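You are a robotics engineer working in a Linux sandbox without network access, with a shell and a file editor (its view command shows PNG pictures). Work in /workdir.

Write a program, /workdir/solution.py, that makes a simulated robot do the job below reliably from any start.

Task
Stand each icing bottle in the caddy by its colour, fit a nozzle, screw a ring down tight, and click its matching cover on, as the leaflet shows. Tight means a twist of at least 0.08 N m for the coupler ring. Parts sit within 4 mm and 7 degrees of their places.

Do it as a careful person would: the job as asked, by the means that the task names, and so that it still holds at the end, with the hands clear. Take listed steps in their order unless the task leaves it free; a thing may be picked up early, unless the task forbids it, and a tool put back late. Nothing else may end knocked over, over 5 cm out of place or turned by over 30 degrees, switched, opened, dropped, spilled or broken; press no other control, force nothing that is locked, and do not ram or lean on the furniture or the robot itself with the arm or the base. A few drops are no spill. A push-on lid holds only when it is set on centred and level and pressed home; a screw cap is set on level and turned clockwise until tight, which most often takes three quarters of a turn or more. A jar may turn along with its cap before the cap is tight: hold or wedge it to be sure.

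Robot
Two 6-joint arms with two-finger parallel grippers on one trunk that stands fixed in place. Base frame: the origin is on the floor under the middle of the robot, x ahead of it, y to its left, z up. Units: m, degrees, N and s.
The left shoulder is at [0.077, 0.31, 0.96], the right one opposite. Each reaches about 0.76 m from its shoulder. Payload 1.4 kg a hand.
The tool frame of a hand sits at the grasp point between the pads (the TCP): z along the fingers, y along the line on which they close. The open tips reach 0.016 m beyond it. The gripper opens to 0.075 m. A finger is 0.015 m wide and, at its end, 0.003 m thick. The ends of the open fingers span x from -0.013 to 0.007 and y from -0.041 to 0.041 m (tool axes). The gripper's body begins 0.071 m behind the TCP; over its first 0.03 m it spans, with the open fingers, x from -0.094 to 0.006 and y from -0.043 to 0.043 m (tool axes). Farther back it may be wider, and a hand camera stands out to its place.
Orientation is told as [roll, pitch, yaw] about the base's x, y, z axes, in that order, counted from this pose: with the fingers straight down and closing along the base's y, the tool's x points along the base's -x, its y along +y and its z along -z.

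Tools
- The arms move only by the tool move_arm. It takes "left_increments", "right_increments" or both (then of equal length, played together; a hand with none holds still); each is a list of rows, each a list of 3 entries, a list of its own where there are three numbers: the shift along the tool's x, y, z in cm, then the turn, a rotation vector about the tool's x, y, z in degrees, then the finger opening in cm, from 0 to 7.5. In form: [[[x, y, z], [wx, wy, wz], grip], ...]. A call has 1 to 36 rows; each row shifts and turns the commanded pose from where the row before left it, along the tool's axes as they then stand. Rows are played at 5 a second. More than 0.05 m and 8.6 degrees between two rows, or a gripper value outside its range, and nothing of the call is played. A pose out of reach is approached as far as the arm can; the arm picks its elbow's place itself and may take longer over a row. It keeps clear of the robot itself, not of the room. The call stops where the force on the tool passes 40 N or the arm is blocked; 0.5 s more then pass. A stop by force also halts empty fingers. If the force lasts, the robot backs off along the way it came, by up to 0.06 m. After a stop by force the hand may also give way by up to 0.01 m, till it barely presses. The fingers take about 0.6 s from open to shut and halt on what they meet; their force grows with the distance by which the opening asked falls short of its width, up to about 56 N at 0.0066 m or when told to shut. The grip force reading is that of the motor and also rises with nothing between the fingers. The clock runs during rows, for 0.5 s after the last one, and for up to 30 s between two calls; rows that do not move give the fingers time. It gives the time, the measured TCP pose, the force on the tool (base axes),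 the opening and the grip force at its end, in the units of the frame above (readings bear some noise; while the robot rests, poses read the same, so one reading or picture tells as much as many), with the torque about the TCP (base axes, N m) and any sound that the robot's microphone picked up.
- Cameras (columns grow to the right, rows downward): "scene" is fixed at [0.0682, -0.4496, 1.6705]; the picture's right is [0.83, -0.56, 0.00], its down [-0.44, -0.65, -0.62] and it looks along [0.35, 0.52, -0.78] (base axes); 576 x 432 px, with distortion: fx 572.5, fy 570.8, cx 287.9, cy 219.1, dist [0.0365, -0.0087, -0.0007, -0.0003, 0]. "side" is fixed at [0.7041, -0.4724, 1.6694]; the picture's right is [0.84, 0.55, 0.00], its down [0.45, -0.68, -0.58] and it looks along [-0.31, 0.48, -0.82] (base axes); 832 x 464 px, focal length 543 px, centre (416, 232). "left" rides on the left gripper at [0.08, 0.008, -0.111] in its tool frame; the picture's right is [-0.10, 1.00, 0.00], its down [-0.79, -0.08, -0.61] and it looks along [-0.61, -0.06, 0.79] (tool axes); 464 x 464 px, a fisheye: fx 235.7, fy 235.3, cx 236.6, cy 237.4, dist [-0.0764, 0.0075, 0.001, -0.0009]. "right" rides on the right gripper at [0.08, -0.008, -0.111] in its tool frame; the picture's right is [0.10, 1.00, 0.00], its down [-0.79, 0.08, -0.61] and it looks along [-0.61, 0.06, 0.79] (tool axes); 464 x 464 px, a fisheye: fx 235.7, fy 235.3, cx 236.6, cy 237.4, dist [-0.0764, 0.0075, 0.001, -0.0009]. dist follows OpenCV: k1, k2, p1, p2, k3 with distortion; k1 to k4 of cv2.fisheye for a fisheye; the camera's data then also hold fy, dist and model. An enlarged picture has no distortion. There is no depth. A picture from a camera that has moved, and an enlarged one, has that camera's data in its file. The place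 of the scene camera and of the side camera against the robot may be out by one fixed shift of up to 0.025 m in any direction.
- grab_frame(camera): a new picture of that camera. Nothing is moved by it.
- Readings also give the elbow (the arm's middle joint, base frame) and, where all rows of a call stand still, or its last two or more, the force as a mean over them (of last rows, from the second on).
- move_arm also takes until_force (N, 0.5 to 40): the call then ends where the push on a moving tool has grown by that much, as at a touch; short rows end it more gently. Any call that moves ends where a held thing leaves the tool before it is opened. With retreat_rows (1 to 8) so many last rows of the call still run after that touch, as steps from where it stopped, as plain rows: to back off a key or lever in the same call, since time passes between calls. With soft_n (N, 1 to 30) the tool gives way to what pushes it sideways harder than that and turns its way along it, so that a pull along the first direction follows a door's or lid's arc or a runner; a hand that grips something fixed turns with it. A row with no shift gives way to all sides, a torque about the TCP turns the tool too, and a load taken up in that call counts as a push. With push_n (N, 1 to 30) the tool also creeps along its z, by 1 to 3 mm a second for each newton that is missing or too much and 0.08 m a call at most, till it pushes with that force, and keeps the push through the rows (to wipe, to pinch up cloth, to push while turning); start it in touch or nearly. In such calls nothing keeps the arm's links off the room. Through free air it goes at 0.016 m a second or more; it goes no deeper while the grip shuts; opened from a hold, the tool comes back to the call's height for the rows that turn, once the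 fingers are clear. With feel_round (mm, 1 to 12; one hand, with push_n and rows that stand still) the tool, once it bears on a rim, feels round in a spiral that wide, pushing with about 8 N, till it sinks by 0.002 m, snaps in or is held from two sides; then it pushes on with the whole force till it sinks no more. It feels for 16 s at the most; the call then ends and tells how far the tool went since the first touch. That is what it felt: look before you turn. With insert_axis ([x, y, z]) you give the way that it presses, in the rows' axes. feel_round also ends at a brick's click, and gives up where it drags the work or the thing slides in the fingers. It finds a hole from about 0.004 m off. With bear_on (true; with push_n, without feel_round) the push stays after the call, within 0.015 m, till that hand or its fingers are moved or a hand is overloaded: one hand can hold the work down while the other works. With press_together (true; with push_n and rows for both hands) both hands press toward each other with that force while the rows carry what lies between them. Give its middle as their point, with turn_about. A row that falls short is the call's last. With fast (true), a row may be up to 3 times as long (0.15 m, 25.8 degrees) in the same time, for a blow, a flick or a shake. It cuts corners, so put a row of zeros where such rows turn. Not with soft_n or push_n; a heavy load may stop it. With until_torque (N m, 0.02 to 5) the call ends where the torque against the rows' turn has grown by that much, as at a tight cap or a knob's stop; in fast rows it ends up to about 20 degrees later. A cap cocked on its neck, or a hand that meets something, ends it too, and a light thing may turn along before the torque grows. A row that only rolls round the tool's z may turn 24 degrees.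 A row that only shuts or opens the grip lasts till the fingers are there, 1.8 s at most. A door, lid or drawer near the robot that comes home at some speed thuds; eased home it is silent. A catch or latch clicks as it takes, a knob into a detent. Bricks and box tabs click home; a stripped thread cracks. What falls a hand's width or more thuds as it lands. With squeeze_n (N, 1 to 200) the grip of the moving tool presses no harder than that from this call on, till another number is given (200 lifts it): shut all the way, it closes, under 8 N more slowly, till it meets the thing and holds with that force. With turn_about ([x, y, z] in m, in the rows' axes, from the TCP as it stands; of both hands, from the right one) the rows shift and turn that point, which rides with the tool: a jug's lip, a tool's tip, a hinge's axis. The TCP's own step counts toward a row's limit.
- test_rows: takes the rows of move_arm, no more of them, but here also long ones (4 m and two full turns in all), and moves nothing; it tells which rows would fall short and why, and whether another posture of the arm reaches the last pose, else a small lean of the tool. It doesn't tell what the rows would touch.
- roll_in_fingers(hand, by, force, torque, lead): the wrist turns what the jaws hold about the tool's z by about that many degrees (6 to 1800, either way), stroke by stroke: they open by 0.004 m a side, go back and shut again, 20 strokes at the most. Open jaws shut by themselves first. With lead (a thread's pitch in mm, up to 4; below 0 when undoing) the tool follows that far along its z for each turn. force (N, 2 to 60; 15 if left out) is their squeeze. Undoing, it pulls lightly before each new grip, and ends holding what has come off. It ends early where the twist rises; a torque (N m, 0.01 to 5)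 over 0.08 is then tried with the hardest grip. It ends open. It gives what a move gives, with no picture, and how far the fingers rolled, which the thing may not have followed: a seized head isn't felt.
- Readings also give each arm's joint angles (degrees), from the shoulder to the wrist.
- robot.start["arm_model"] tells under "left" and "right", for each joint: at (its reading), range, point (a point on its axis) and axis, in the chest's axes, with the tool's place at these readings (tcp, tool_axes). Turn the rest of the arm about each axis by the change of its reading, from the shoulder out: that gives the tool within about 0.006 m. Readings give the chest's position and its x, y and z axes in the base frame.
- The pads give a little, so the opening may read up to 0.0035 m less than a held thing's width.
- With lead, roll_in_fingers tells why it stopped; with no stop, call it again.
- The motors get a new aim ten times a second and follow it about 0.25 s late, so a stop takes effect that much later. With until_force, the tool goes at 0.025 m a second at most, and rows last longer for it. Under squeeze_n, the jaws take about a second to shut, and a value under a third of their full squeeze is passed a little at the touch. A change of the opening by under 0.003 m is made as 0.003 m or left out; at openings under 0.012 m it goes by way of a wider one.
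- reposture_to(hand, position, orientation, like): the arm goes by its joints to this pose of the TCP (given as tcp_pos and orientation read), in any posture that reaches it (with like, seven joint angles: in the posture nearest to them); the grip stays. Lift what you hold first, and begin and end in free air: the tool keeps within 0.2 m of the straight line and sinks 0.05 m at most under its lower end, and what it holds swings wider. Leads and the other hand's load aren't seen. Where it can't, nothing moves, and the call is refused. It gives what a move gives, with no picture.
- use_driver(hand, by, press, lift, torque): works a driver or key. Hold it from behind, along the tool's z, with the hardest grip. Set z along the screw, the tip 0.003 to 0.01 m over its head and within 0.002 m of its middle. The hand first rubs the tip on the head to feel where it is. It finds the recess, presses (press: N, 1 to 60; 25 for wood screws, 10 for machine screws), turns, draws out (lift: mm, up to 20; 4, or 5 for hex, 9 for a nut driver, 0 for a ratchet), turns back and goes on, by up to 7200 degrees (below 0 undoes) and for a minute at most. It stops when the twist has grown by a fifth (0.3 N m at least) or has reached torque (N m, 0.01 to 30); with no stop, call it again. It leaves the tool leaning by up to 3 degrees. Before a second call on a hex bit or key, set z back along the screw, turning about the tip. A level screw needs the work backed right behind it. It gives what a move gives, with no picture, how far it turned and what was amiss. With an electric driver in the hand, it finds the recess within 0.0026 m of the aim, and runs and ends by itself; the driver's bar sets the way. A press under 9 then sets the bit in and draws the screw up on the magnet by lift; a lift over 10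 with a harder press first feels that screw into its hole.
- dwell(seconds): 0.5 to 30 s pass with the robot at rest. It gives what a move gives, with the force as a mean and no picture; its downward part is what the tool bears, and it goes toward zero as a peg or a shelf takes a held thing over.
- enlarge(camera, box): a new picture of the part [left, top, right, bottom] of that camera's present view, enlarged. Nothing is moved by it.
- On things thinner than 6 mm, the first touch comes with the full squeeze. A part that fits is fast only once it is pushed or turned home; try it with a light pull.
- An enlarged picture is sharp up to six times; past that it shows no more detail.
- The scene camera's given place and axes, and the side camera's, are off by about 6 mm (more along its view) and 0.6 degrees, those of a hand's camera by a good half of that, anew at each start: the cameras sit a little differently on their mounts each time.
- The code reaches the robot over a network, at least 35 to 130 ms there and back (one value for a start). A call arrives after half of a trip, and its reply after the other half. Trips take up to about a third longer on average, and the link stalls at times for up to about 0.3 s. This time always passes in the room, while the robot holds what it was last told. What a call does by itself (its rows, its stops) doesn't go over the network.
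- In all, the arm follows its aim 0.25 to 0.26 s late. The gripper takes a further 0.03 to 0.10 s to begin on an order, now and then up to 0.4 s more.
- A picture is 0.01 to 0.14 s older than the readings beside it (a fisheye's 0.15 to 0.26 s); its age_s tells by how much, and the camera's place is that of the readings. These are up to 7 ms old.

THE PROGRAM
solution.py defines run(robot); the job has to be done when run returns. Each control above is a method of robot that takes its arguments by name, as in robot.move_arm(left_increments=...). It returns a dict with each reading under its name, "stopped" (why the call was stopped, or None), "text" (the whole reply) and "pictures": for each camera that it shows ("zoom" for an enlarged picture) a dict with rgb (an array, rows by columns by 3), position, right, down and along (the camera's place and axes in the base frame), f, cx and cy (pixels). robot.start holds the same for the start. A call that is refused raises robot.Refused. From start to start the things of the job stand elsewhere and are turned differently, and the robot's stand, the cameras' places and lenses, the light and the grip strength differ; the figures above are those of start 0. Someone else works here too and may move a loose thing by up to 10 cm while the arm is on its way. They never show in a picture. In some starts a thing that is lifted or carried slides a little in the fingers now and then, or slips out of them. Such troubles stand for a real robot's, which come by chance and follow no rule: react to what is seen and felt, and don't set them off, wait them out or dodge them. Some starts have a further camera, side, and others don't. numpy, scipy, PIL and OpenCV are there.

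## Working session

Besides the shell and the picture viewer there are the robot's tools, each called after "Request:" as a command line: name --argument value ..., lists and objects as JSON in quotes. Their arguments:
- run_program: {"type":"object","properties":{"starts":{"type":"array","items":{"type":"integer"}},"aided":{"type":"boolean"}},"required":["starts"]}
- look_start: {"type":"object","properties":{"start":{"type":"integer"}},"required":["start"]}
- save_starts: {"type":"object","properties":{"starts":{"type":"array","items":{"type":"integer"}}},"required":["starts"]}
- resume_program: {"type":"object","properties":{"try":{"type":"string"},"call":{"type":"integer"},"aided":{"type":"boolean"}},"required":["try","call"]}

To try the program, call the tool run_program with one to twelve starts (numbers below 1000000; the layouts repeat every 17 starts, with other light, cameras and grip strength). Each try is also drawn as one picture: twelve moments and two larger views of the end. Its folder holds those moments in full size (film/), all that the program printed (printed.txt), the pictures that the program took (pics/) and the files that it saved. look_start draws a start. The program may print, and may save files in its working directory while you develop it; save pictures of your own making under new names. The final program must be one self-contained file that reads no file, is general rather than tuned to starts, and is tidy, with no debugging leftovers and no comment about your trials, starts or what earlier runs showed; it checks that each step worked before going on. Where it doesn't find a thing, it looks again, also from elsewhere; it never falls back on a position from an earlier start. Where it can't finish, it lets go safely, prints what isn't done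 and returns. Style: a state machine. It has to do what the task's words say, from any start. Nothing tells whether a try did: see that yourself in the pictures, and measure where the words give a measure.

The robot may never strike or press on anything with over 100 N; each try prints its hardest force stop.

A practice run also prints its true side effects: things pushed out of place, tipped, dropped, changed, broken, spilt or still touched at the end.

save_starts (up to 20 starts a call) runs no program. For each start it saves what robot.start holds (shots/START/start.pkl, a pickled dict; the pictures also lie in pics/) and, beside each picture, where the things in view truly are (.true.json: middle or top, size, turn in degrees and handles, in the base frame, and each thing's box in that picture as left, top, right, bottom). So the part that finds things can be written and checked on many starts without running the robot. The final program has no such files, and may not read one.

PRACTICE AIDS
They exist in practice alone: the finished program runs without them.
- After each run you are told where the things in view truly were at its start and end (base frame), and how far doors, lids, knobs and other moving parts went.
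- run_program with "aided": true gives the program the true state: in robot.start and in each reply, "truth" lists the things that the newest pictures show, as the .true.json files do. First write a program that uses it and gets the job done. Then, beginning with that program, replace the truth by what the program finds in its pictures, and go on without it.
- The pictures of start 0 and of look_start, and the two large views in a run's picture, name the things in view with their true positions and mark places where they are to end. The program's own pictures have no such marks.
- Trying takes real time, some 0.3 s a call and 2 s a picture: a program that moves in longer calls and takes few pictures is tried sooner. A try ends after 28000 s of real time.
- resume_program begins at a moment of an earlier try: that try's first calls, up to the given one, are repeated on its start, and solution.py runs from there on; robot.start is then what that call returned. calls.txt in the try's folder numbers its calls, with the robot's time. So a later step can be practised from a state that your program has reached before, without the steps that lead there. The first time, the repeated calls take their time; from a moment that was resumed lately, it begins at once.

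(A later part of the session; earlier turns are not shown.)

```bash
cd /workdir; cat src/a_base.py src/d_arm.py
```

```text
from collections import Counter

import cv2
import numpy as np
from scipy.spatial.transform import Rotation

MM = 1e-3
DEG = np.pi / 180
UP = np.array([0.0, 0.0, 1.0])
TABLE_Z = 0.740
TRAY_Z = 0.744
WORK_AREA = np.array([[0.08, -0.62], [0.84, 0.68]])
FINGERS_DOWN = np.diag([-1.0, 1.0, -1.0])
PINCH = np.array([-1, 0, 12]) * MM      # where the pads meet a part, in the tool frame


# ---------------------------------------------------------------- geometry

def rot(vector):
    return cv2.Rodrigues(np.asarray(vector, float))[0]


def rotvec(matrix):
    return Rotation.from_matrix(matrix).as_rotvec()


def unit(v):
    v = np.asarray(v, float)
    return v / (np.linalg.norm(v, axis=-1, keepdims=True) + 1e-12)


def skew(v):
    return np.array([[0, -v[2], v[1]], [v[2], 0, -v[0]], [-v[1], v[0], 0]])


def mesh(*ranges):
    return np.stack(np.meshgrid(*ranges, indexing="ij"), -1).reshape(-1, len(ranges))


def evenly(count, most):
    """At most so many indices, spread evenly over count."""
    return np.linspace(0, count - 1, min(count, most)).astype(int)


def in_work_area(points):
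    return ((points[..., :2] > WORK_AREA[0]) & (points[..., :2] < WORK_AREA[1])).all(-1)


def wrap(angle):
    return (angle + np.pi) % (2 * np.pi) - np.pi


def heading(v):
    return np.arctan2(v[1], v[0])


def flat(angle):
    return np.array([np.cos(angle), np.sin(angle), 0.0])


def angle_between(a, b):
    return np.arctan2(np.linalg.norm(np.cross(a, b)), a @ b)


def turn_onto(a, b):
    """The smallest rotation that takes direction a to direction b."""
    return rot(unit(np.cross(a, b)) * angle_between(a, b))


def attitude(yaw, tilt):
    """Tool axes with a level closing line and the fingers leaning out towards yaw."""
    return rot([0, 0, yaw]) @ rot([0, -tilt, 0]) @ FINGERS_DOWN


class Pose:
    """A rigid placement: origin p and axes R."""

    def __init__(self, p=(0, 0, 0), R=None):
        self.p = np.array(p, float)
        self.R = np.eye(3) if R is None else np.array(R, float)

    def __matmul__(self, other):
        return Pose(self.p + self.R @ other.p, self.R @ other.R)

    def inverse(self):
        return Pose(-self.R.T @ self.p, self.R.T)

    def apply(self, points):
        return np.asarray(points) @ self.R.T + self.p

    def local(self, points):
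        return (np.asarray(points) - self.p) @ self.R

    def shifted(self, shift):
        return Pose(self.p + shift, self.R)

    def nudged(self, twist):
        """Shifted by twist[:3] and turned about its own origin by twist[3:]."""
        return Pose(self.p + twist[:3], rot(twist[3:]) @ self.R)

    def turned(self, vector, centre):
        turn = rot(vector)
        return Pose(centre + turn @ (self.p - centre), turn @ self.R)

    def twist_to(self, other):
        return np.r_[other.p - self.p, rotvec(other.R @ self.R.T)]

    @property
    def axis(self):
        return self.R[:, 2]


def hand_at(pinch, axes):
    return Pose(pinch - axes @ PINCH, axes)


def squared(hold):
    """The same hold, with the round part spun so that its y lies along the closing line."""
    x = unit(np.cross([0, 1, 0], hold.axis))
    return Pose(hold.p, np.c_[x, np.cross(hold.axis, x), hold.axis])


def twist_map(origin, point, axes=np.eye(3)):
    """Maps a twist about origin, given in those axes, to a base-axes twist about point."""
    return np.block([[axes, -skew(point - origin) @ axes], [np.zeros((3, 3)), axes]])


class Chain:
    """One arm's kinematics, from the robot's own arm model."""

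    JOINTS = [0, 1, 3, 4, 5, 6]
    LINK_MASS = np.array([0.1, 1.5, 1.0, 0.45, 0.4, 0.6])
    MOTOR_GIVE = 1 / np.array([240, 240, 240, 21, 15, 15])          # radians for each N m; the readings show it
    LINK_GIVE = 1 / np.array([820, 820, 1150, 190, 190, 190])       # the same past the motors, where they do not

    def __init__(self, model, chest):
        pick = self.JOINTS
        self.points = np.array(model["point"])[pick] + chest
        self.axes = unit(np.array(model["axis"])[pick])
        self.zero = np.array(model["at"])[pick] * DEG
        self.low, self.high = np.array(model["range"])[pick].T * DEG
        self.tool = Pose(np.array(model["tcp"]) + chest,
                         Rotation.from_matrix(np.array(model["tool_axes"]).T).as_matrix())
        self.base = self.points[0]

    def forward(self, q):
        """The tool's pose, and each joint's point and axis."""
        R, t = np.eye(3), np.zeros(3)
        points, axes = np.empty((6, 3)), np.empty((6, 3))
        for i in range(6):
            points[i], axes[i] = R @ self.points[i] + t, R @ self.axes[i]
            R = R @ rot(self.axes[i] * (q[i] - self.zero[i]))
            t = points[i] - R @ self.points[i]
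        return Pose(t, R) @ self.tool, points, axes

    def solve(self, goal, q):
        """Joint angles near q that give this pose, or None."""
        q = np.array(q, float)
        for _ in range(25):
            tool, points, axes = self.forward(q)
            miss = tool.twist_to(goal)
            if np.abs(miss).max() < 2e-5:
                return q
            J = np.vstack([np.cross(axes, tool.p - points).T, axes.T])
            step = J.T @ np.linalg.solve(J @ J.T + 1e-5 * np.eye(6), miss)
            q += step * min(1.0, 0.5 / np.abs(step).max())
            q[2] = max(q[2], 16 * DEG)
        return None

    def margin(self, q):
        """How far the posture is from a joint's end or a stretched elbow."""
        return min((q - self.low).min(), (self.high - q).min(), q[2] - 26 * DEG)

    def jacobian(self, q, point):
        _, points, axes = self.forward(q)
        return np.vstack([np.cross(axes, point - points).T, axes.T])

    def pressing(self, q, force):
        """The angles to ask for, so that the soft joints stand at q and press straight down at the pinch."""
        return q - force * self.levers(q)[2] * (self.MOTOR_GIVE + self.LINK_GIVE)

    def flex(self, q, force):
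        """How far the pinch lies from its reading while it presses down."""
        levers = self.levers(q)
        return levers @ (force * levers[2] * self.LINK_GIVE)

    def levers(self, q):
        return self.jacobian(q, self.forward(q)[0].apply(PINCH))[:3]

    def weight_torque(self, q):
        tool, points, axes = self.forward(q)
        middles = (points + np.vstack([points[1:], tool.p])) / 2
        weights = -9.81 * self.LINK_MASS[:, None] * UP
        return np.array([axes[i] @ np.cross(middles[i:] - points[i], weights[i:]).sum(0) for i in range(6)])


# ---------------------------------------------------------------- one arm

class Trouble(Exception):
    """A step did not work; the state machine decides what to do about it."""


class Link:
    """The robot, its latest readings and what it has heard."""

    def __init__(self, robot):
        self.robot, self.state = robot, robot.start
        self.arms, self.heard, self.settled = [], "", True

    def call(self, control, **arguments):
        try:
            reply = getattr(self.robot, control)(**arguments)
        except self.robot.Refused as refusal:
            raise Trouble(f"{control} was refused: {refusal}")
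        self.heard += str(reply.get("heard", ""))
        self.settled = control != "move_arm"
        if "left_tcp_pos" in reply:
            self.state = reply
            for arm in self.arms:
                arm.refresh()
        return reply


class Arm:
    """Moves one hand to true poses and looks through its camera.

    Rows are steps of a commanded pose that cannot be read, so the arm keeps its own reckoning of it. In free
    air that reckoning is drawn towards the reading, which also makes up for what the soft joints leave over.
    """

    CATCH_UP = 0.5

    def __init__(self, link, belief, side):
        self.link, self.side = link, side
        start = link.state
        self.chain = Chain(start["arm_model"][side], np.array(start["chest position"]))
        self.sign = np.sign(self.chain.base[1])
        self.lens = Picture(start["pictures"][side])
        self.q = self.joints()
        self.command = self.read = self.reading()
        self.grip = min(self.opening, 0.075)
        self.model = Calibration(belief, self.chain, self.read.inverse() @ self.lens.given)
        link.arms.append(self)

    def value(self, name):
        return np.array(self.link.state[f"{self.side}_{name}"], float)

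    def joints(self):
        return self.value("joint angles")[Chain.JOINTS] * DEG

    def reading(self):
        turn = Rotation.from_euler("xyz", self.value("orientation"), degrees=True).as_matrix()
        return Pose(self.value("tcp_pos"), turn @ FINGERS_DOWN)

    def refresh(self):
        self.model.moved(self.joints() - self.q)
        self.q, self.read = self.joints(), self.reading()

    @property
    def opening(self):
        return float(self.value("opening"))

    @property
    def pose(self):
        return self.model.true(self.read, self.q)

    @property
    def camera(self):
        return self.model.camera(self.pose)

    def sensitivity(self, point):
        return self.model.sensitivity(self.pose, self.q, point)

    def camera_sensitivity(self, point):
        H = self.sensitivity(point)
        H[:, self.model.seat] = twist_map(self.camera.p, point, self.pose.R)
        return H

    def bearing(self, point):
        return heading(point - self.chain.base)

    def range(self, point):
        return np.linalg.norm((point - self.chain.base)[:2])

    def posture(self, goal):
        seed = np.r_[self.q[0] + wrap(self.bearing(goal.p) - self.bearing(self.read.p)) / self.chain.axes[0, 2],
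                     np.array([30, 90, 50, 90, 0]) * DEG]
        return self.model.posture(goal, seed)

    def margin(self, goal, push=0):
        """How far that pose is within reach, as an angle; the hand has to stay off the robot's posts and trunk."""
        lens = goal.apply(self.model.mount.p)
        outward = (lens - self.chain.base) @ flat(self.bearing(goal.p))
        by_trunk = goal.p[0] < 0.17 and self.sign * goal.p[1] < 0.28
        if outward < (0.16 if lens[2] < 0.89 else 0.085) or by_trunk or self.range(goal.p) > 0.72:
            return -1.0
        q = self.posture(goal)
        if q is None:
            return -1.0
        return min(self.chain.margin(q), self.chain.margin(self.chain.pressing(q, push)) + 2 * DEG if push else 1.0)

    def readings_for(self, goals):
        """The readings at which the tool is truly at these poses."""
        postures = [self.posture(goal) for goal in [self.pose, *goals]]
        if any(q is None for q in postures):
            raise Trouble(f"a pose is out of the {self.side} arm's reach")
        now, *others = (self.chain.forward(q)[0] for q in postures)
        return [other @ now.inverse() @ self.read for other in others]

    def rows(self, path, step, turn):
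        """Rows that take the commanded pose along a path."""
        rows, here = [], self.command
        for goal in path:
            twist = here.twist_to(goal)
            count = int(max(np.linalg.norm(twist[:3]) / step, np.linalg.norm(twist[3:]) / turn)) + 1
            for _ in range(count):
                rows.append([(here.R.T @ twist[:3] / count * 100).tolist(),
                             (here.R.T @ twist[3:] / count / DEG).tolist(), self.grip * 100])
                here = here.nudged(twist / count)
        return rows

    def play(self, path, step=0.035, turn=8 * DEG, rest=0, **options):
        """Takes the commanded pose along a path. Returns why that was cut short, or None."""
        rows = self.rows(path, step, turn) + [[[0, 0, 0], [0, 0, 0], self.grip * 100]] * rest
        for first in range(0, len(rows), 36):
            reply = self.link.call("move_arm", **{f"{self.side}_increments": rows[first:first + 36]}, **options)
            if reply["stopped"] or "out of reach" in reply["text"]:
                self.command = self.read
                return reply["stopped"] or "out of reach"
        self.command = path[-1] if path else self.command
        return None

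    def follow(self, path, **pace):
        """Takes the commanded pose along a path that has to be run to its end."""
        stop = self.play(path, **pace)
        if stop:
            raise Trouble(f"the {self.side} arm stopped: {stop}")

    @property
    def blocked(self):
        """Whether something holds the hand up."""
        return (self.read.p - self.command.p)[2] > 2.2 * MM and self.value("force")[2] > 5.0

    def go(self, *goals, **pace):
        """Moves through true poses. Returns False if something holds the hand up at the end."""
        self.follow(self.readings_for(goals), **pace)
        if self.blocked:
            return False
        self.command = self.command.nudged(self.CATCH_UP * self.command.twist_to(self.read))
        return True

    def pressing(self, read, force):
        """The command at which the hand, standing at that reading, presses straight down."""
        q = self.chain.solve(read, self.q)
        if q is None:
            raise Trouble(f"a pose is out of the {self.side} arm's reach")
        return self.chain.forward(self.chain.pressing(q, force))[0]

    def creep(self, rest):
        """How far the pressing hand has truly gone sideways from where it stood at that reading."""
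        flex = self.chain.flex(self.q, max(self.value("force")[2], 0))
        return (self.read.apply(PINCH) + flex - rest.apply(PINCH)) * [1, 1, 0]

    def set_grip(self, opening, **options):
        self.grip = opening
        self.play([], rest=2, **options)

    def photograph(self, point=None, radius=None):
        """A whole picture, or an enlarged one of a ball round that point. Pictures lag, so the arms rest first."""
        if not self.link.settled:
            self.link.call("dwell", seconds=0.5)
        if point is None:
            data = self.link.call("grab_frame", camera=self.side)["pictures"][self.side]
        else:
            local = self.camera.local(point)
            half = np.clip(radius / np.linalg.norm(local) * self.lens.focal[0], 36, 110)
            middle = np.clip(self.lens.project(local), half, self.lens.size - half)
            box = [int(v) for v in np.r_[middle - half, middle + half]]
            data = self.link.call("enlarge", camera=self.side, box=box)["pictures"]["zoom"]
        picture = Picture(data)
        self.read = picture.given @ self.model.mount.inverse()
        return picture
```

```bash
cd /workdir; cat src/g_job.py
```

```text
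# ---------------------------------------------------------------- the job

class Job:
    """The state machine. Each state is a method that does one step, checks it and returns the next state."""

    OUTLOOKS = (("left", [0.30, 0.33, 0.95], 0, 22), ("left", [0.38, 0.18, 0.96], -10, 30),
                ("right", [0.33, -0.20, 0.95], 15, 24))
    PITCH, THREAD = 2.5 * MM, 900 * DEG
    RING_DOWN = 74 * MM
    COLOURS = range(4)
    AIMS = np.array([0, 0, 1.5, -1.5]) * MM      # outwards from the place, at each try with the same hold
    MOST_TRIES, MOST_TROUBLES, MOST_SEARCHES = 12, 60, 3

    def __init__(self, robot):
        self.world = World(robot)
        self.arm = self.spotter = self.part = self.grasp = self.spot = self.step = None
        self.parked, self.tries, self.searches, self.turned = set(), Counter(), Counter(), Counter()
        self.troubles, self.failures, self.hint = 0, 0, None

    def run(self):
        state = self.survey
        while state:
            try:
                state = state()
            except Trouble as trouble:
                print(f"{state.__name__}: {trouble}")
                self.troubles += 1
                self.tries[self.step] += 1
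                state = self.recover if self.troubles < self.MOST_TROUBLES else self.finish

    # ---- what stands where

    def seated(self, shape, colour):
        """The part of that shape that sits on the stack of that colour, or None."""
        if shape is BOTTLE:
            return next((t for t in self.world.parts if t.holder is self.world.caddy and t.colour == colour), None)
        bottle = self.seated(BOTTLE, colour)
        return next((t for t in self.world.parts if bottle and t.holder is bottle and t.shape is shape), None)

    def done(self, shape, colour):
        part = self.seated(shape, colour)
        return part is not None and (part.fast or shape in (BOTTLE, NOZZLE))

    def open_steps(self):
        """The steps of the leaflet's earliest stage that are still to be done and can be."""
        colours = self.COLOURS
        for shape in PARTS:
            steps = [(shape, c) for c in colours if not self.done(shape, c) and self.tries[shape, c] < self.MOST_TRIES]
            if steps:
                return steps
            colours = [c for c in colours if self.done(shape, c)]
        return []

    def seat_of(self, shape, colour):
        """What carries the part of that step, and the part's place on it."""
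        if shape is BOTTLE:
            return self.world.caddy, Pose([CADDY.HOLES[colour], 0, CADDY.FLOOR])
        return self.seated(BOTTLE, colour), Pose(UP * PARTS[shape].seat)

    def seat_site(self, shape, colour):
        carrier, place = self.seat_of(shape, colour)
        if not carrier.known:
            raise Trouble("the caddy is not where it was")
        return Site(shape, carrier.pose @ place, PARTS[shape].entry + 12 * MM, 30 if shape is COVER else 0)

    def destination(self):
        return self.spot or self.seat_site(*self.step)

    @staticmethod
    def site_of(part):
        if not part.known:
            raise Trouble(f"the {part} is not where it was")
        return Site(part.shape, part.pose, 0.022, 24 if part.holder else 0)

    # ---- moving and looking

    def travel(self, arm, goal):
        """Takes one arm over the goal at travelling height, with the other one out of its way."""
        self.park(self.world.other(arm))
        self.parked.discard(arm)
        self.arm, self.spotter = arm, None
        arm.go(*Planner(self.world).route(arm, goal), rest=1)

    def park(self, arm):
        if arm not in self.parked:
            goal = hand_at([0.25, 0.46 * arm.sign, 0.96], attitude(0, 8 * DEG))
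            arm.go(*Planner(self.world).route(arm, goal))
            self.parked.add(arm)

    def watch(self, point):
        """Sets the idle hand where its camera sees the point from the side, past its own fingers."""
        arm = self.world.other(self.arm)
        pinch = np.array([0.25, arm.sign * np.clip(arm.sign * point[1] + 0.36, 0.2, 0.46), 0.94])
        yaw = heading(point - pinch + [0.09, 0, 0]) + arm.sign * 40 * DEG
        self.parked.discard(arm)
        arm.grip = 0.015
        arm.go(*Planner(self.world).route(arm, hand_at(pinch, attitude(yaw, 10 * DEG))), rest=1)
        self.spotter = arm

    def overlook(self, point):
        """Puts the nearer hand's camera where it sees that point well."""
        arm = min(self.world.arms, key=lambda arm: arm.range(point) + (0 if arm is self.arm else 0.08))
        reach, yaw = np.clip(arm.range(point) - 0.09, 0.19, 0.46), arm.bearing(point)
        pinch = np.r_[(arm.chain.base + reach * flat(yaw))[:2], TRAVEL_Z + 0.01]
        pinch[0], arm.grip = max(pinch[0], 0.2), 0.075
        self.travel(arm, hand_at(pinch, attitude(yaw, np.interp(reach, [0.19, 0.3, 0.46], [5, 22, 30]) * DEG)))
        return arm

    def look(self, point, radius, *needed):
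        """Enlarged pictures round the point, which have to show the needed things. Returns all that they show."""
        views = [self.world.see_all(arm, arm.photograph(point, radius)) for arm in (self.arm, self.spotter) if arm]
        seen = {thing for view in views for thing in view if view[thing] == SEEN and views[0].get(thing) != MISSING}
        for thing in needed:
            if thing not in seen:
                raise Trouble(f"the {thing} is not seen where it should be")
        return seen

    def glide(self, pose_at, start, end, step=4 * MM, true_to=None):
        """Moves through pose_at(gap) in small steps. Returns the gap that is left if something is in the way."""
        arm = self.arm
        for gap in np.linspace(start, end, int(np.ceil((start - end) / step - 0.01)) + 1)[1:]:
            if not arm.go(pose_at(gap), step=0.006):
                return (arm.pose.p - pose_at(0).p) @ unit(pose_at(1).p - pose_at(0).p)
        for _ in range(3 if true_to else 0):
            miss = arm.pose.apply(PINCH) - pose_at(end).apply(PINCH)
            if np.linalg.norm(miss * [1, 1, 0.4]) < true_to or not arm.go(pose_at(end)):
                break
        return None

    def sink(self, pose_at, gap):
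        """Lowers the hand through pose_at(gap) till it is down or held up. Returns the gap that is left."""
        arm = self.arm
        while True:
            gap -= 3 * MM
            arm.follow(arm.readings_for([pose_at(gap)]), step=0.006)
            left = (arm.pose.apply(PINCH) - pose_at(0).apply(PINCH))[2]
            if left < 1.4 * MM:
                return left
            if arm.blocked or left - gap > 6.5 * MM:
                arm.follow(arm.readings_for([pose_at(left)]), step=0.008)
                return left

    def holds(self, part):
        return -3.8 * MM < self.arm.opening - PARTS[part.shape].width < 1.0 * MM

    def check_hold(self):
        if not self.holds(self.part):
            raise Trouble(f"the {self.part} is not between the fingers")

    # ---- states: finding things and choosing the next step

    def survey(self):
        world = self.world
        for side, pinch, yaw, tilt in self.OUTLOOKS:
            arm = getattr(world, side)
            arm.grip = 0.075
            self.travel(arm, hand_at(pinch, attitude(yaw * DEG, tilt * DEG)))
            picture = arm.photograph()
            world.take_in(arm, picture)
        self.hint = world.small_parts_hint(arm, picture)
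        return self.choose

    def likely_place(self, thing):
        """Where to begin looking: where the thing was last, or among its like."""
        if thing.last_place is not None:
            return thing.last_place
        small = thing.shape in (NOZZLE, RING, COVER)
        alike = [t.pose.p for t in self.world.known() if (t.shape in (NOZZLE, RING, COVER)) == small]
        if alike:
            return np.mean(alike, 0)
        return self.hint if small and self.hint is not None else WORK_AREA.mean(0) * [1, 0]

    def sought(self):
        return [thing for thing in self.world.unfound() if self.searches[thing] < self.MOST_SEARCHES]

    def search(self):
        """Looks the table over, patch by patch, outwards from where the thing is likely to be."""
        world, thing = self.world, self.sought()[0]
        self.searches[thing] += 1
        centre = np.r_[self.likely_place(thing)[:2], TRAY_Z]
        shifts = mesh(np.arange(-4, 5), np.arange(-8, 9), [0]) * 0.14 @ rot(self.searches[thing] * 0.5 * UP)
        patches = [centre + shift for shift in sorted(shifts, key=np.linalg.norm)]
        patches = [np.r_[max(patch[0], 0.27), patch[1:]] for patch in patches if in_work_area(patch)]
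        for patch in filter(world.near_table, patches):
            arm = self.overlook(patch)
            world.take_in(arm, arm.photograph())
            if thing.shape in (NOZZLE, RING, COVER):
                world.take_in(arm, arm.photograph(patch, 0.125))
            if thing.anchor is not None:
                self.searches[thing] = 0
                break
        return self.choose

    def choose(self):
        self.step = self.part = self.spot = None
        if self.sought():
            return self.search
        steps = self.open_steps()
        if not steps or not self.world.caddy.known:
            return self.finish
        for self.step in steps:
            self.part = self.seated(*self.step)
            if self.part:
                return self.screw
        planner, right = Planner(self.world), self.world.right
        targets = {step: self.seat_site(*step) for step in steps}
        sources = {t: self.site_of(t) for t in self.world.known() if t.shape is steps[0][0] and not t.holder}
        pairs = [(step, part) for step in steps for part in sources if part.colour in (None, step[1])]
        pairs.sort(key=lambda pair: (self.tries[pair[0]], -right.range(targets[pair[0]].foot.p),
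                                     -right.range(pair[1].pose.p)))
        for self.step, self.part in pairs:
            self.grasp = planner.direct(sources[self.part], targets[self.step])
            if self.grasp:
                return self.fetch
        for self.step, self.part in pairs:
            self.grasp, self.spot = planner.relay(sources[self.part], targets[self.step])
            if self.grasp:
                return self.fetch
        self.step, self.part = steps[0], None
        raise Trouble(f"there is no way to bring a {steps[0][0].name} to its place")

    # ---- states: bringing a part

    def reach_for(self):
        """Brings the open fingers round the part, looking three times on the way."""
        part, grasp, world = self.part, self.grasp, self.world
        arm, shape, planned = grasp.arm, part.shape, part.pose.p
        arm.grip = PARTS[shape].opening
        self.travel(arm, self.site_of(part).standoff(grasp.hold, grasp.yaw))
        whole = shape is BOTTLE or part.holder
        world.take_in(arm, arm.photograph() if whole else arm.photograph(part.middle, 0.075))
        site = self.site_of(part)
        if np.linalg.norm(site.foot.p - planned) > 0.02 or not Planner(world).rate_yaw(arm, site, grasp.hold, grasp.yaw):
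            raise Trouble(f"things have moved round the {part}")
        if shape is not BOTTLE:
            self.watch(part.middle)
        if not arm.go(site.standoff(grasp.hold, grasp.yaw), step=0.02, rest=1):
            raise Trouble(f"something is in the way over the {part}")

        def pose_at(gap):
            return self.site_of(part).tool(grasp.hold, grasp.yaw) @ Pose([0, 0, -gap])

        radius, gap = min(shape.span + 0.02, 0.06), np.linalg.norm(arm.pose.p - pose_at(0).p)
        if part not in self.look(part.middle, radius) and not part.holder:
            part.lose()
            raise Trouble(f"the {part} is not where it was")
        left = self.glide(pose_at, gap, 5 * MM, step=9 * MM)
        if left is None:
            self.look(part.middle, radius, part)
            left = self.glide(pose_at, 5 * MM, 0, step=3 * MM, true_to=1.1 * MM)
        if left is not None:
            raise Trouble(f"the fingers are held up at the {part}")

    def fetch(self):
        self.reach_for()
        arm, part = self.arm, self.part
        arm.set_grip(0, squeeze_n=PARTS[part.shape].squeeze)
        self.check_hold()
        part.grip(arm, self.world.IN_HAND)
        self.failures, self.world.link.heard = 0, ""
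        arm.go(arm.pose.shifted(UP * 0.022), step=0.008, rest=1)
        self.check_hold()
        self.look(part.middle, min(part.shape.span + 0.012, 0.06), part)
        return self.carry

    def carry(self):
        arm, part, site = self.arm, self.part, self.destination()
        self.grasp = Planner(self.world).grasp(arm, site, part.own)
        if self.grasp is None:
            self.spot = Planner(self.world).resting_place(arm, part)
            if self.spot is None:
                raise Trouble(f"the {part} cannot be set down as it is held")
            return self.carry
        self.travel(arm, site.tool(part.own, self.grasp.yaw).shifted(site.rise * UP))
        self.check_hold()
        self.world.take_in(arm, arm.photograph())
        moved = np.linalg.norm(self.destination().foot.p - site.foot.p) > 0.015
        if moved or not Planner(self.world).rate_yaw(arm, self.destination(), part.own, self.grasp.yaw):
            raise Trouble(f"things have moved where the {part} is to go")
        if not self.spot:
            self.watch(site.foot.p)
        return self.lower

    def lower(self):
        """Lines the held part up with its place by sight and lowers it till it rests there."""
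        arm, part = self.arm, self.part
        entry, needed = 0, [part]
        if not self.spot:
            entry, needed = PARTS[part.shape].entry, [part, self.seat_of(*self.step)[0]]

        def pose_at(gap):
            aim = self.AIMS[self.failures % len(self.AIMS)] * flat(self.grasp.yaw)
            return self.destination().tool(part.own, self.grasp.yaw).shifted(aim + gap * UP)

        def look(*needed):
            self.check_hold()
            low, high = self.destination().foot.p - UP * 0.02, part.pose.apply(UP * min(part.shape.height, 0.06))
            self.look((low + high) / 2, np.linalg.norm(high - low) / 2 + 0.022, *needed)

        if not arm.go(pose_at(entry + 18 * MM), pose_at(entry + 14 * MM), step=0.015, rest=1):
            raise Trouble(f"something is in the way under the {part}")
        look(*needed)
        gap, left = entry + 14 * MM, None
        for stop in [entry + 5 * MM] + [12 * MM] * int(entry > 30 * MM):
            left = self.glide(pose_at, gap, stop, step=3.5 * MM) if left is None else left
            if left is None:
                look(part)
                gap = stop - 3 * MM
                left = self.glide(pose_at, stop, gap, true_to=1.0 * MM)
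        left = self.sink(pose_at, gap) if left is None else left
        if left > 3.5 * MM:
            raise Trouble(f"the {part} is held up {left / MM:.0f} mm over its place")
        return self.press if part.shape is COVER and not self.spot else self.release

    def release(self):
        arm, part, site = self.arm, self.part, self.destination()
        hold = part.own
        arm.set_grip(PARTS[part.shape].opening)
        if self.spot:
            part.put(site.foot, sigmas(2.5, 0.5, 0.5, 0))
        else:
            carrier, place = self.seat_of(*self.step)
            self.world.caddy.loosen(sigmas(0.7, 0, 0, 0.3))
            carrier.loosen(sigmas(0.7, 0, 0.2, 0))
            part.put(place, sigmas(1.3, 1.5, 2.5, 0), carrier)
        arm.go(arm.pose @ Pose([0, 0, -0.006]), site.standoff(hold, self.grasp.yaw), step=0.012, rest=1)
        return self.inspect

    def inspect(self):
        """Checks that the part stands at its place."""
        part = self.part
        centre = part.middle if self.spot else part.pose.p + UP * (0.035 if part.shape is BOTTLE else -0.004)
        radius = 0.062 if part.shape is BOTTLE else 0.045
        if part not in self.look(centre, radius):
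            self.overlook(centre)
            self.watch(centre)
            if part not in self.look(centre, radius) and not part.fast:
                part.lose()
                raise Trouble(f"the {part} is not seen where it was set down")
        if not self.spot:
            carrier, place = self.seat_of(*self.step)
            miss = part.own.p - place.p
            askew = np.linalg.norm(miss[:2]) > 3.2 * MM or abs(miss[2]) > 3 * MM or part.own.axis[2] < np.cos(5.5 * DEG)
            if askew and not part.fast:
                part.put(part.pose, sigmas(1.5, 1.5, 2, 0))
                raise Trouble(f"the {part} does not sit right")
            part.put(Pose(np.r_[part.own.p[:2], place.p[2]]), sigmas(0.5, 0.3, 0.4, 0), carrier)
        return self.choose

    # ---- states: fastening

    def bear(self, rest, force, asked):
        """Presses down from that reading till the force is felt, without creeping sideways.

        Returns the force that had to be asked for, and the shift that keeps the hand in its place.
        """
        arm, shift = self.arm, np.zeros(3)
        for _ in range(3):
            arm.follow([arm.pressing(rest.shifted(shift), asked)], step=0.007, rest=1)
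            short, creep = force - arm.value("force")[2], arm.creep(rest)
            if short < 2.0 and np.linalg.norm(creep) < 3 * MM:
                break
            asked, shift = asked + max(short, 0), shift - 0.7 * creep
        return asked, shift

    def press(self):
        """Pushes the held cover straight down, ever harder and with a grip to match, till it clicks."""
        arm, cover = self.arm, self.part
        aim = rest = arm.readings_for([self.destination().tool(cover.own, self.grasp.yaw)])[0]
        for asked in np.arange(4, 46, 3.0):
            force = arm.value("force")[2]
            if self.clicked() or force > 32.5:
                break
            if force > 20:
                arm.set_grip(0, squeeze_n=force + 8)
            if arm.play([arm.pressing(aim, asked)], step=0.004, rest=1):
                break
            aim = aim.shifted(-0.7 * arm.creep(rest))
        arm.play([rest], step=0.006, rest=1)
        if not self.clicked():
            raise Trouble(f"the {cover} does not click")
        return self.release

    def clicked(self):
        """Whether the held part is a cover that has been heard to go home, which makes it fast."""
        self.part.fast = self.part.shape is COVER and not self.spot and "snap" in self.world.link.heard
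        return self.part.fast

    def swing(self, start, end):
        """True tool poses that turn the hand about the ring from one yaw to another."""
        site, count = self.site_of(self.part), int(abs(end - start) / (7.6 * DEG)) + 1
        return [site.tool(self.grasp.hold, yaw) for yaw in np.linspace(start, end, count + 1)[1:]]

    def twist(self, angle, force, asked, **options):
        """One stroke: grips the ring, bears down, turns it clockwise and lets go.

        Returns how far the hand turned, whether the torque stopped it, and the push that had to be asked for.
        """
        arm, ring = self.arm, self.part
        arm.set_grip(0, squeeze_n=200 if force > 15 else 28)
        self.check_hold()
        start, centre = arm.pose, ring.middle
        sink = min(self.PITCH * angle / (2 * np.pi), max(ring.own.p[2] - self.RING_DOWN, 0))
        shares = np.linspace(0, 1, int(angle / (7 * DEG)) + 2)
        path = arm.readings_for([start.turned(-s * angle * UP, centre).shifted(-s * sink * UP) for s in shares])
        asked, shift = self.bear(path[0], force, asked)
        flexed = asked * (arm.read.p - path[0].p)[2] / (arm.command.p - path[0].p)[2]
        stop = arm.play([arm.pressing(read.shifted(shift), asked) for read in path[1:]], **options)
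        if stop and "torque" not in stop:
            raise Trouble(f"the {arm.side} arm stopped: {stop}")
        turned, rest = -rotvec(arm.read.R @ path[0].R.T)[2], path[-1]
        if stop:
            # The stop has set the command to the reading of the hand as it lay flexed under the push.
            rest = path[0].turned(-turned * UP, path[0].apply(start.local(centre)))
            arm.command = arm.pressing(rest, np.clip(flexed, 0, asked))
        arm.play([rest], step=0.009)
        arm.set_grip(PARTS[RING].width + 11 * MM)
        ring.anchor = ring.anchor.shifted(-UP * sink * turned / angle)
        ring.loosen(sigmas(0.05, 0.3, 0.1, 0))
        ring.holder.loosen(sigmas(0.6, 0, 0.1, 0))
        self.world.caddy.loosen(sigmas(0.5, 0, 0, 0.15))
        return turned, stop is not None, asked

    def screw(self):
        """Runs the ring down its thread, then turns it till it resists, bearing down so that the bottle stays."""
        ring = self.part
        self.grasp, first, last = Planner(self.world).stroke(self.site_of(ring))
        if self.grasp is None or first - last < 14 * DEG:
            raise Trouble("no hand can turn the ring")
        self.reach_for()
        arm, yaw, asked, stops, strokes = self.arm, self.grasp.yaw, {}, 0, 0
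        while stops < 3:
            if self.turned[ring] > 2.2 * self.THREAD:
                self.turned[ring] = self.THREAD
                raise Trouble("the ring does not come tight")
            arm.go(*self.swing(yaw, first))
            if strokes % 2:
                self.look(ring.pose.p, 0.04)
            self.glide(lambda gap: self.site_of(ring).tool(self.grasp.hold, first), 0, 0, true_to=1.0 * MM)
            force, options = 12, {}
            if self.turned[ring] > self.THREAD - 70 * DEG:
                force = 20 + 3 * int(np.clip((self.turned[ring] - self.THREAD) / (150 * DEG), 0, 2))
                options = {"until_torque": 0.12 if stops < 2 else 0.26}
            angle = first - last if stops < 2 else min(first - last, 45 * DEG)
            turned, stopped, asked[force] = self.twist(angle, force, asked.get(force, force), **options)
            stops = stops + 1 if stopped or stops == 2 else 0
            self.turned[ring] += turned
            yaw, strokes = first - turned, strokes + 1
        arm.go(*self.swing(yaw, self.grasp.yaw))
        arm.grip = PARTS[RING].opening
        arm.go(self.site_of(ring).standoff(self.grasp.hold, self.grasp.yaw), step=0.012, rest=1)
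        ring.loosen(sigmas(0.3, 1.5, 2, 0))
        self.look(ring.pose.p, 0.045, ring)
        if ring.own.p[2] > self.RING_DOWN + 2 * MM or ring.own.axis[2] < np.cos(5.5 * DEG):
            raise Trouble("the ring resists before it is down")
        ring.fast = True
        return self.choose

    # ---- states: trouble and the end

    def recover(self):
        """Gets the hand out of whatever went wrong, with the part if it still has it."""
        arm, part = self.arm, self.part
        arm.play([arm.read], step=0.008)
        if part and part.holder is arm:
            if self.holds(part):
                if self.clicked():
                    return self.release
                part.loosen(self.world.KNOCK)
                self.failures += 1
                if self.failures >= len(self.AIMS):
                    self.spot = Planner(self.world).resting_place(arm, part)
                if self.failures < 2 * len(self.AIMS):
                    return self.carry
            part.lose()
        elif part and part.known and not part.holder:
            part.loosen(sigmas(2, 0.5, 0.5, 0))
        if arm.grip < 0.01:
            arm.set_grip(min(max(arm.opening + 15 * MM, 0.035), 0.075))
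        return self.choose

    def finish(self):
        for arm in sorted(self.world.arms, key=lambda arm: arm is not self.arm):
            try:
                self.park(arm)
            except Trouble as trouble:
                print(f"finish: {trouble}")
        undone = [f"{shape.name} of the {COLOUR_NAMES[c]} stack" for shape in PARTS for c in range(4)
                  if not self.done(shape, c)]
        print("Not done: " + ", ".join(undone) if undone else "All four bottles are fitted.")
        return None


def run(robot):
    Job(robot).run()
```

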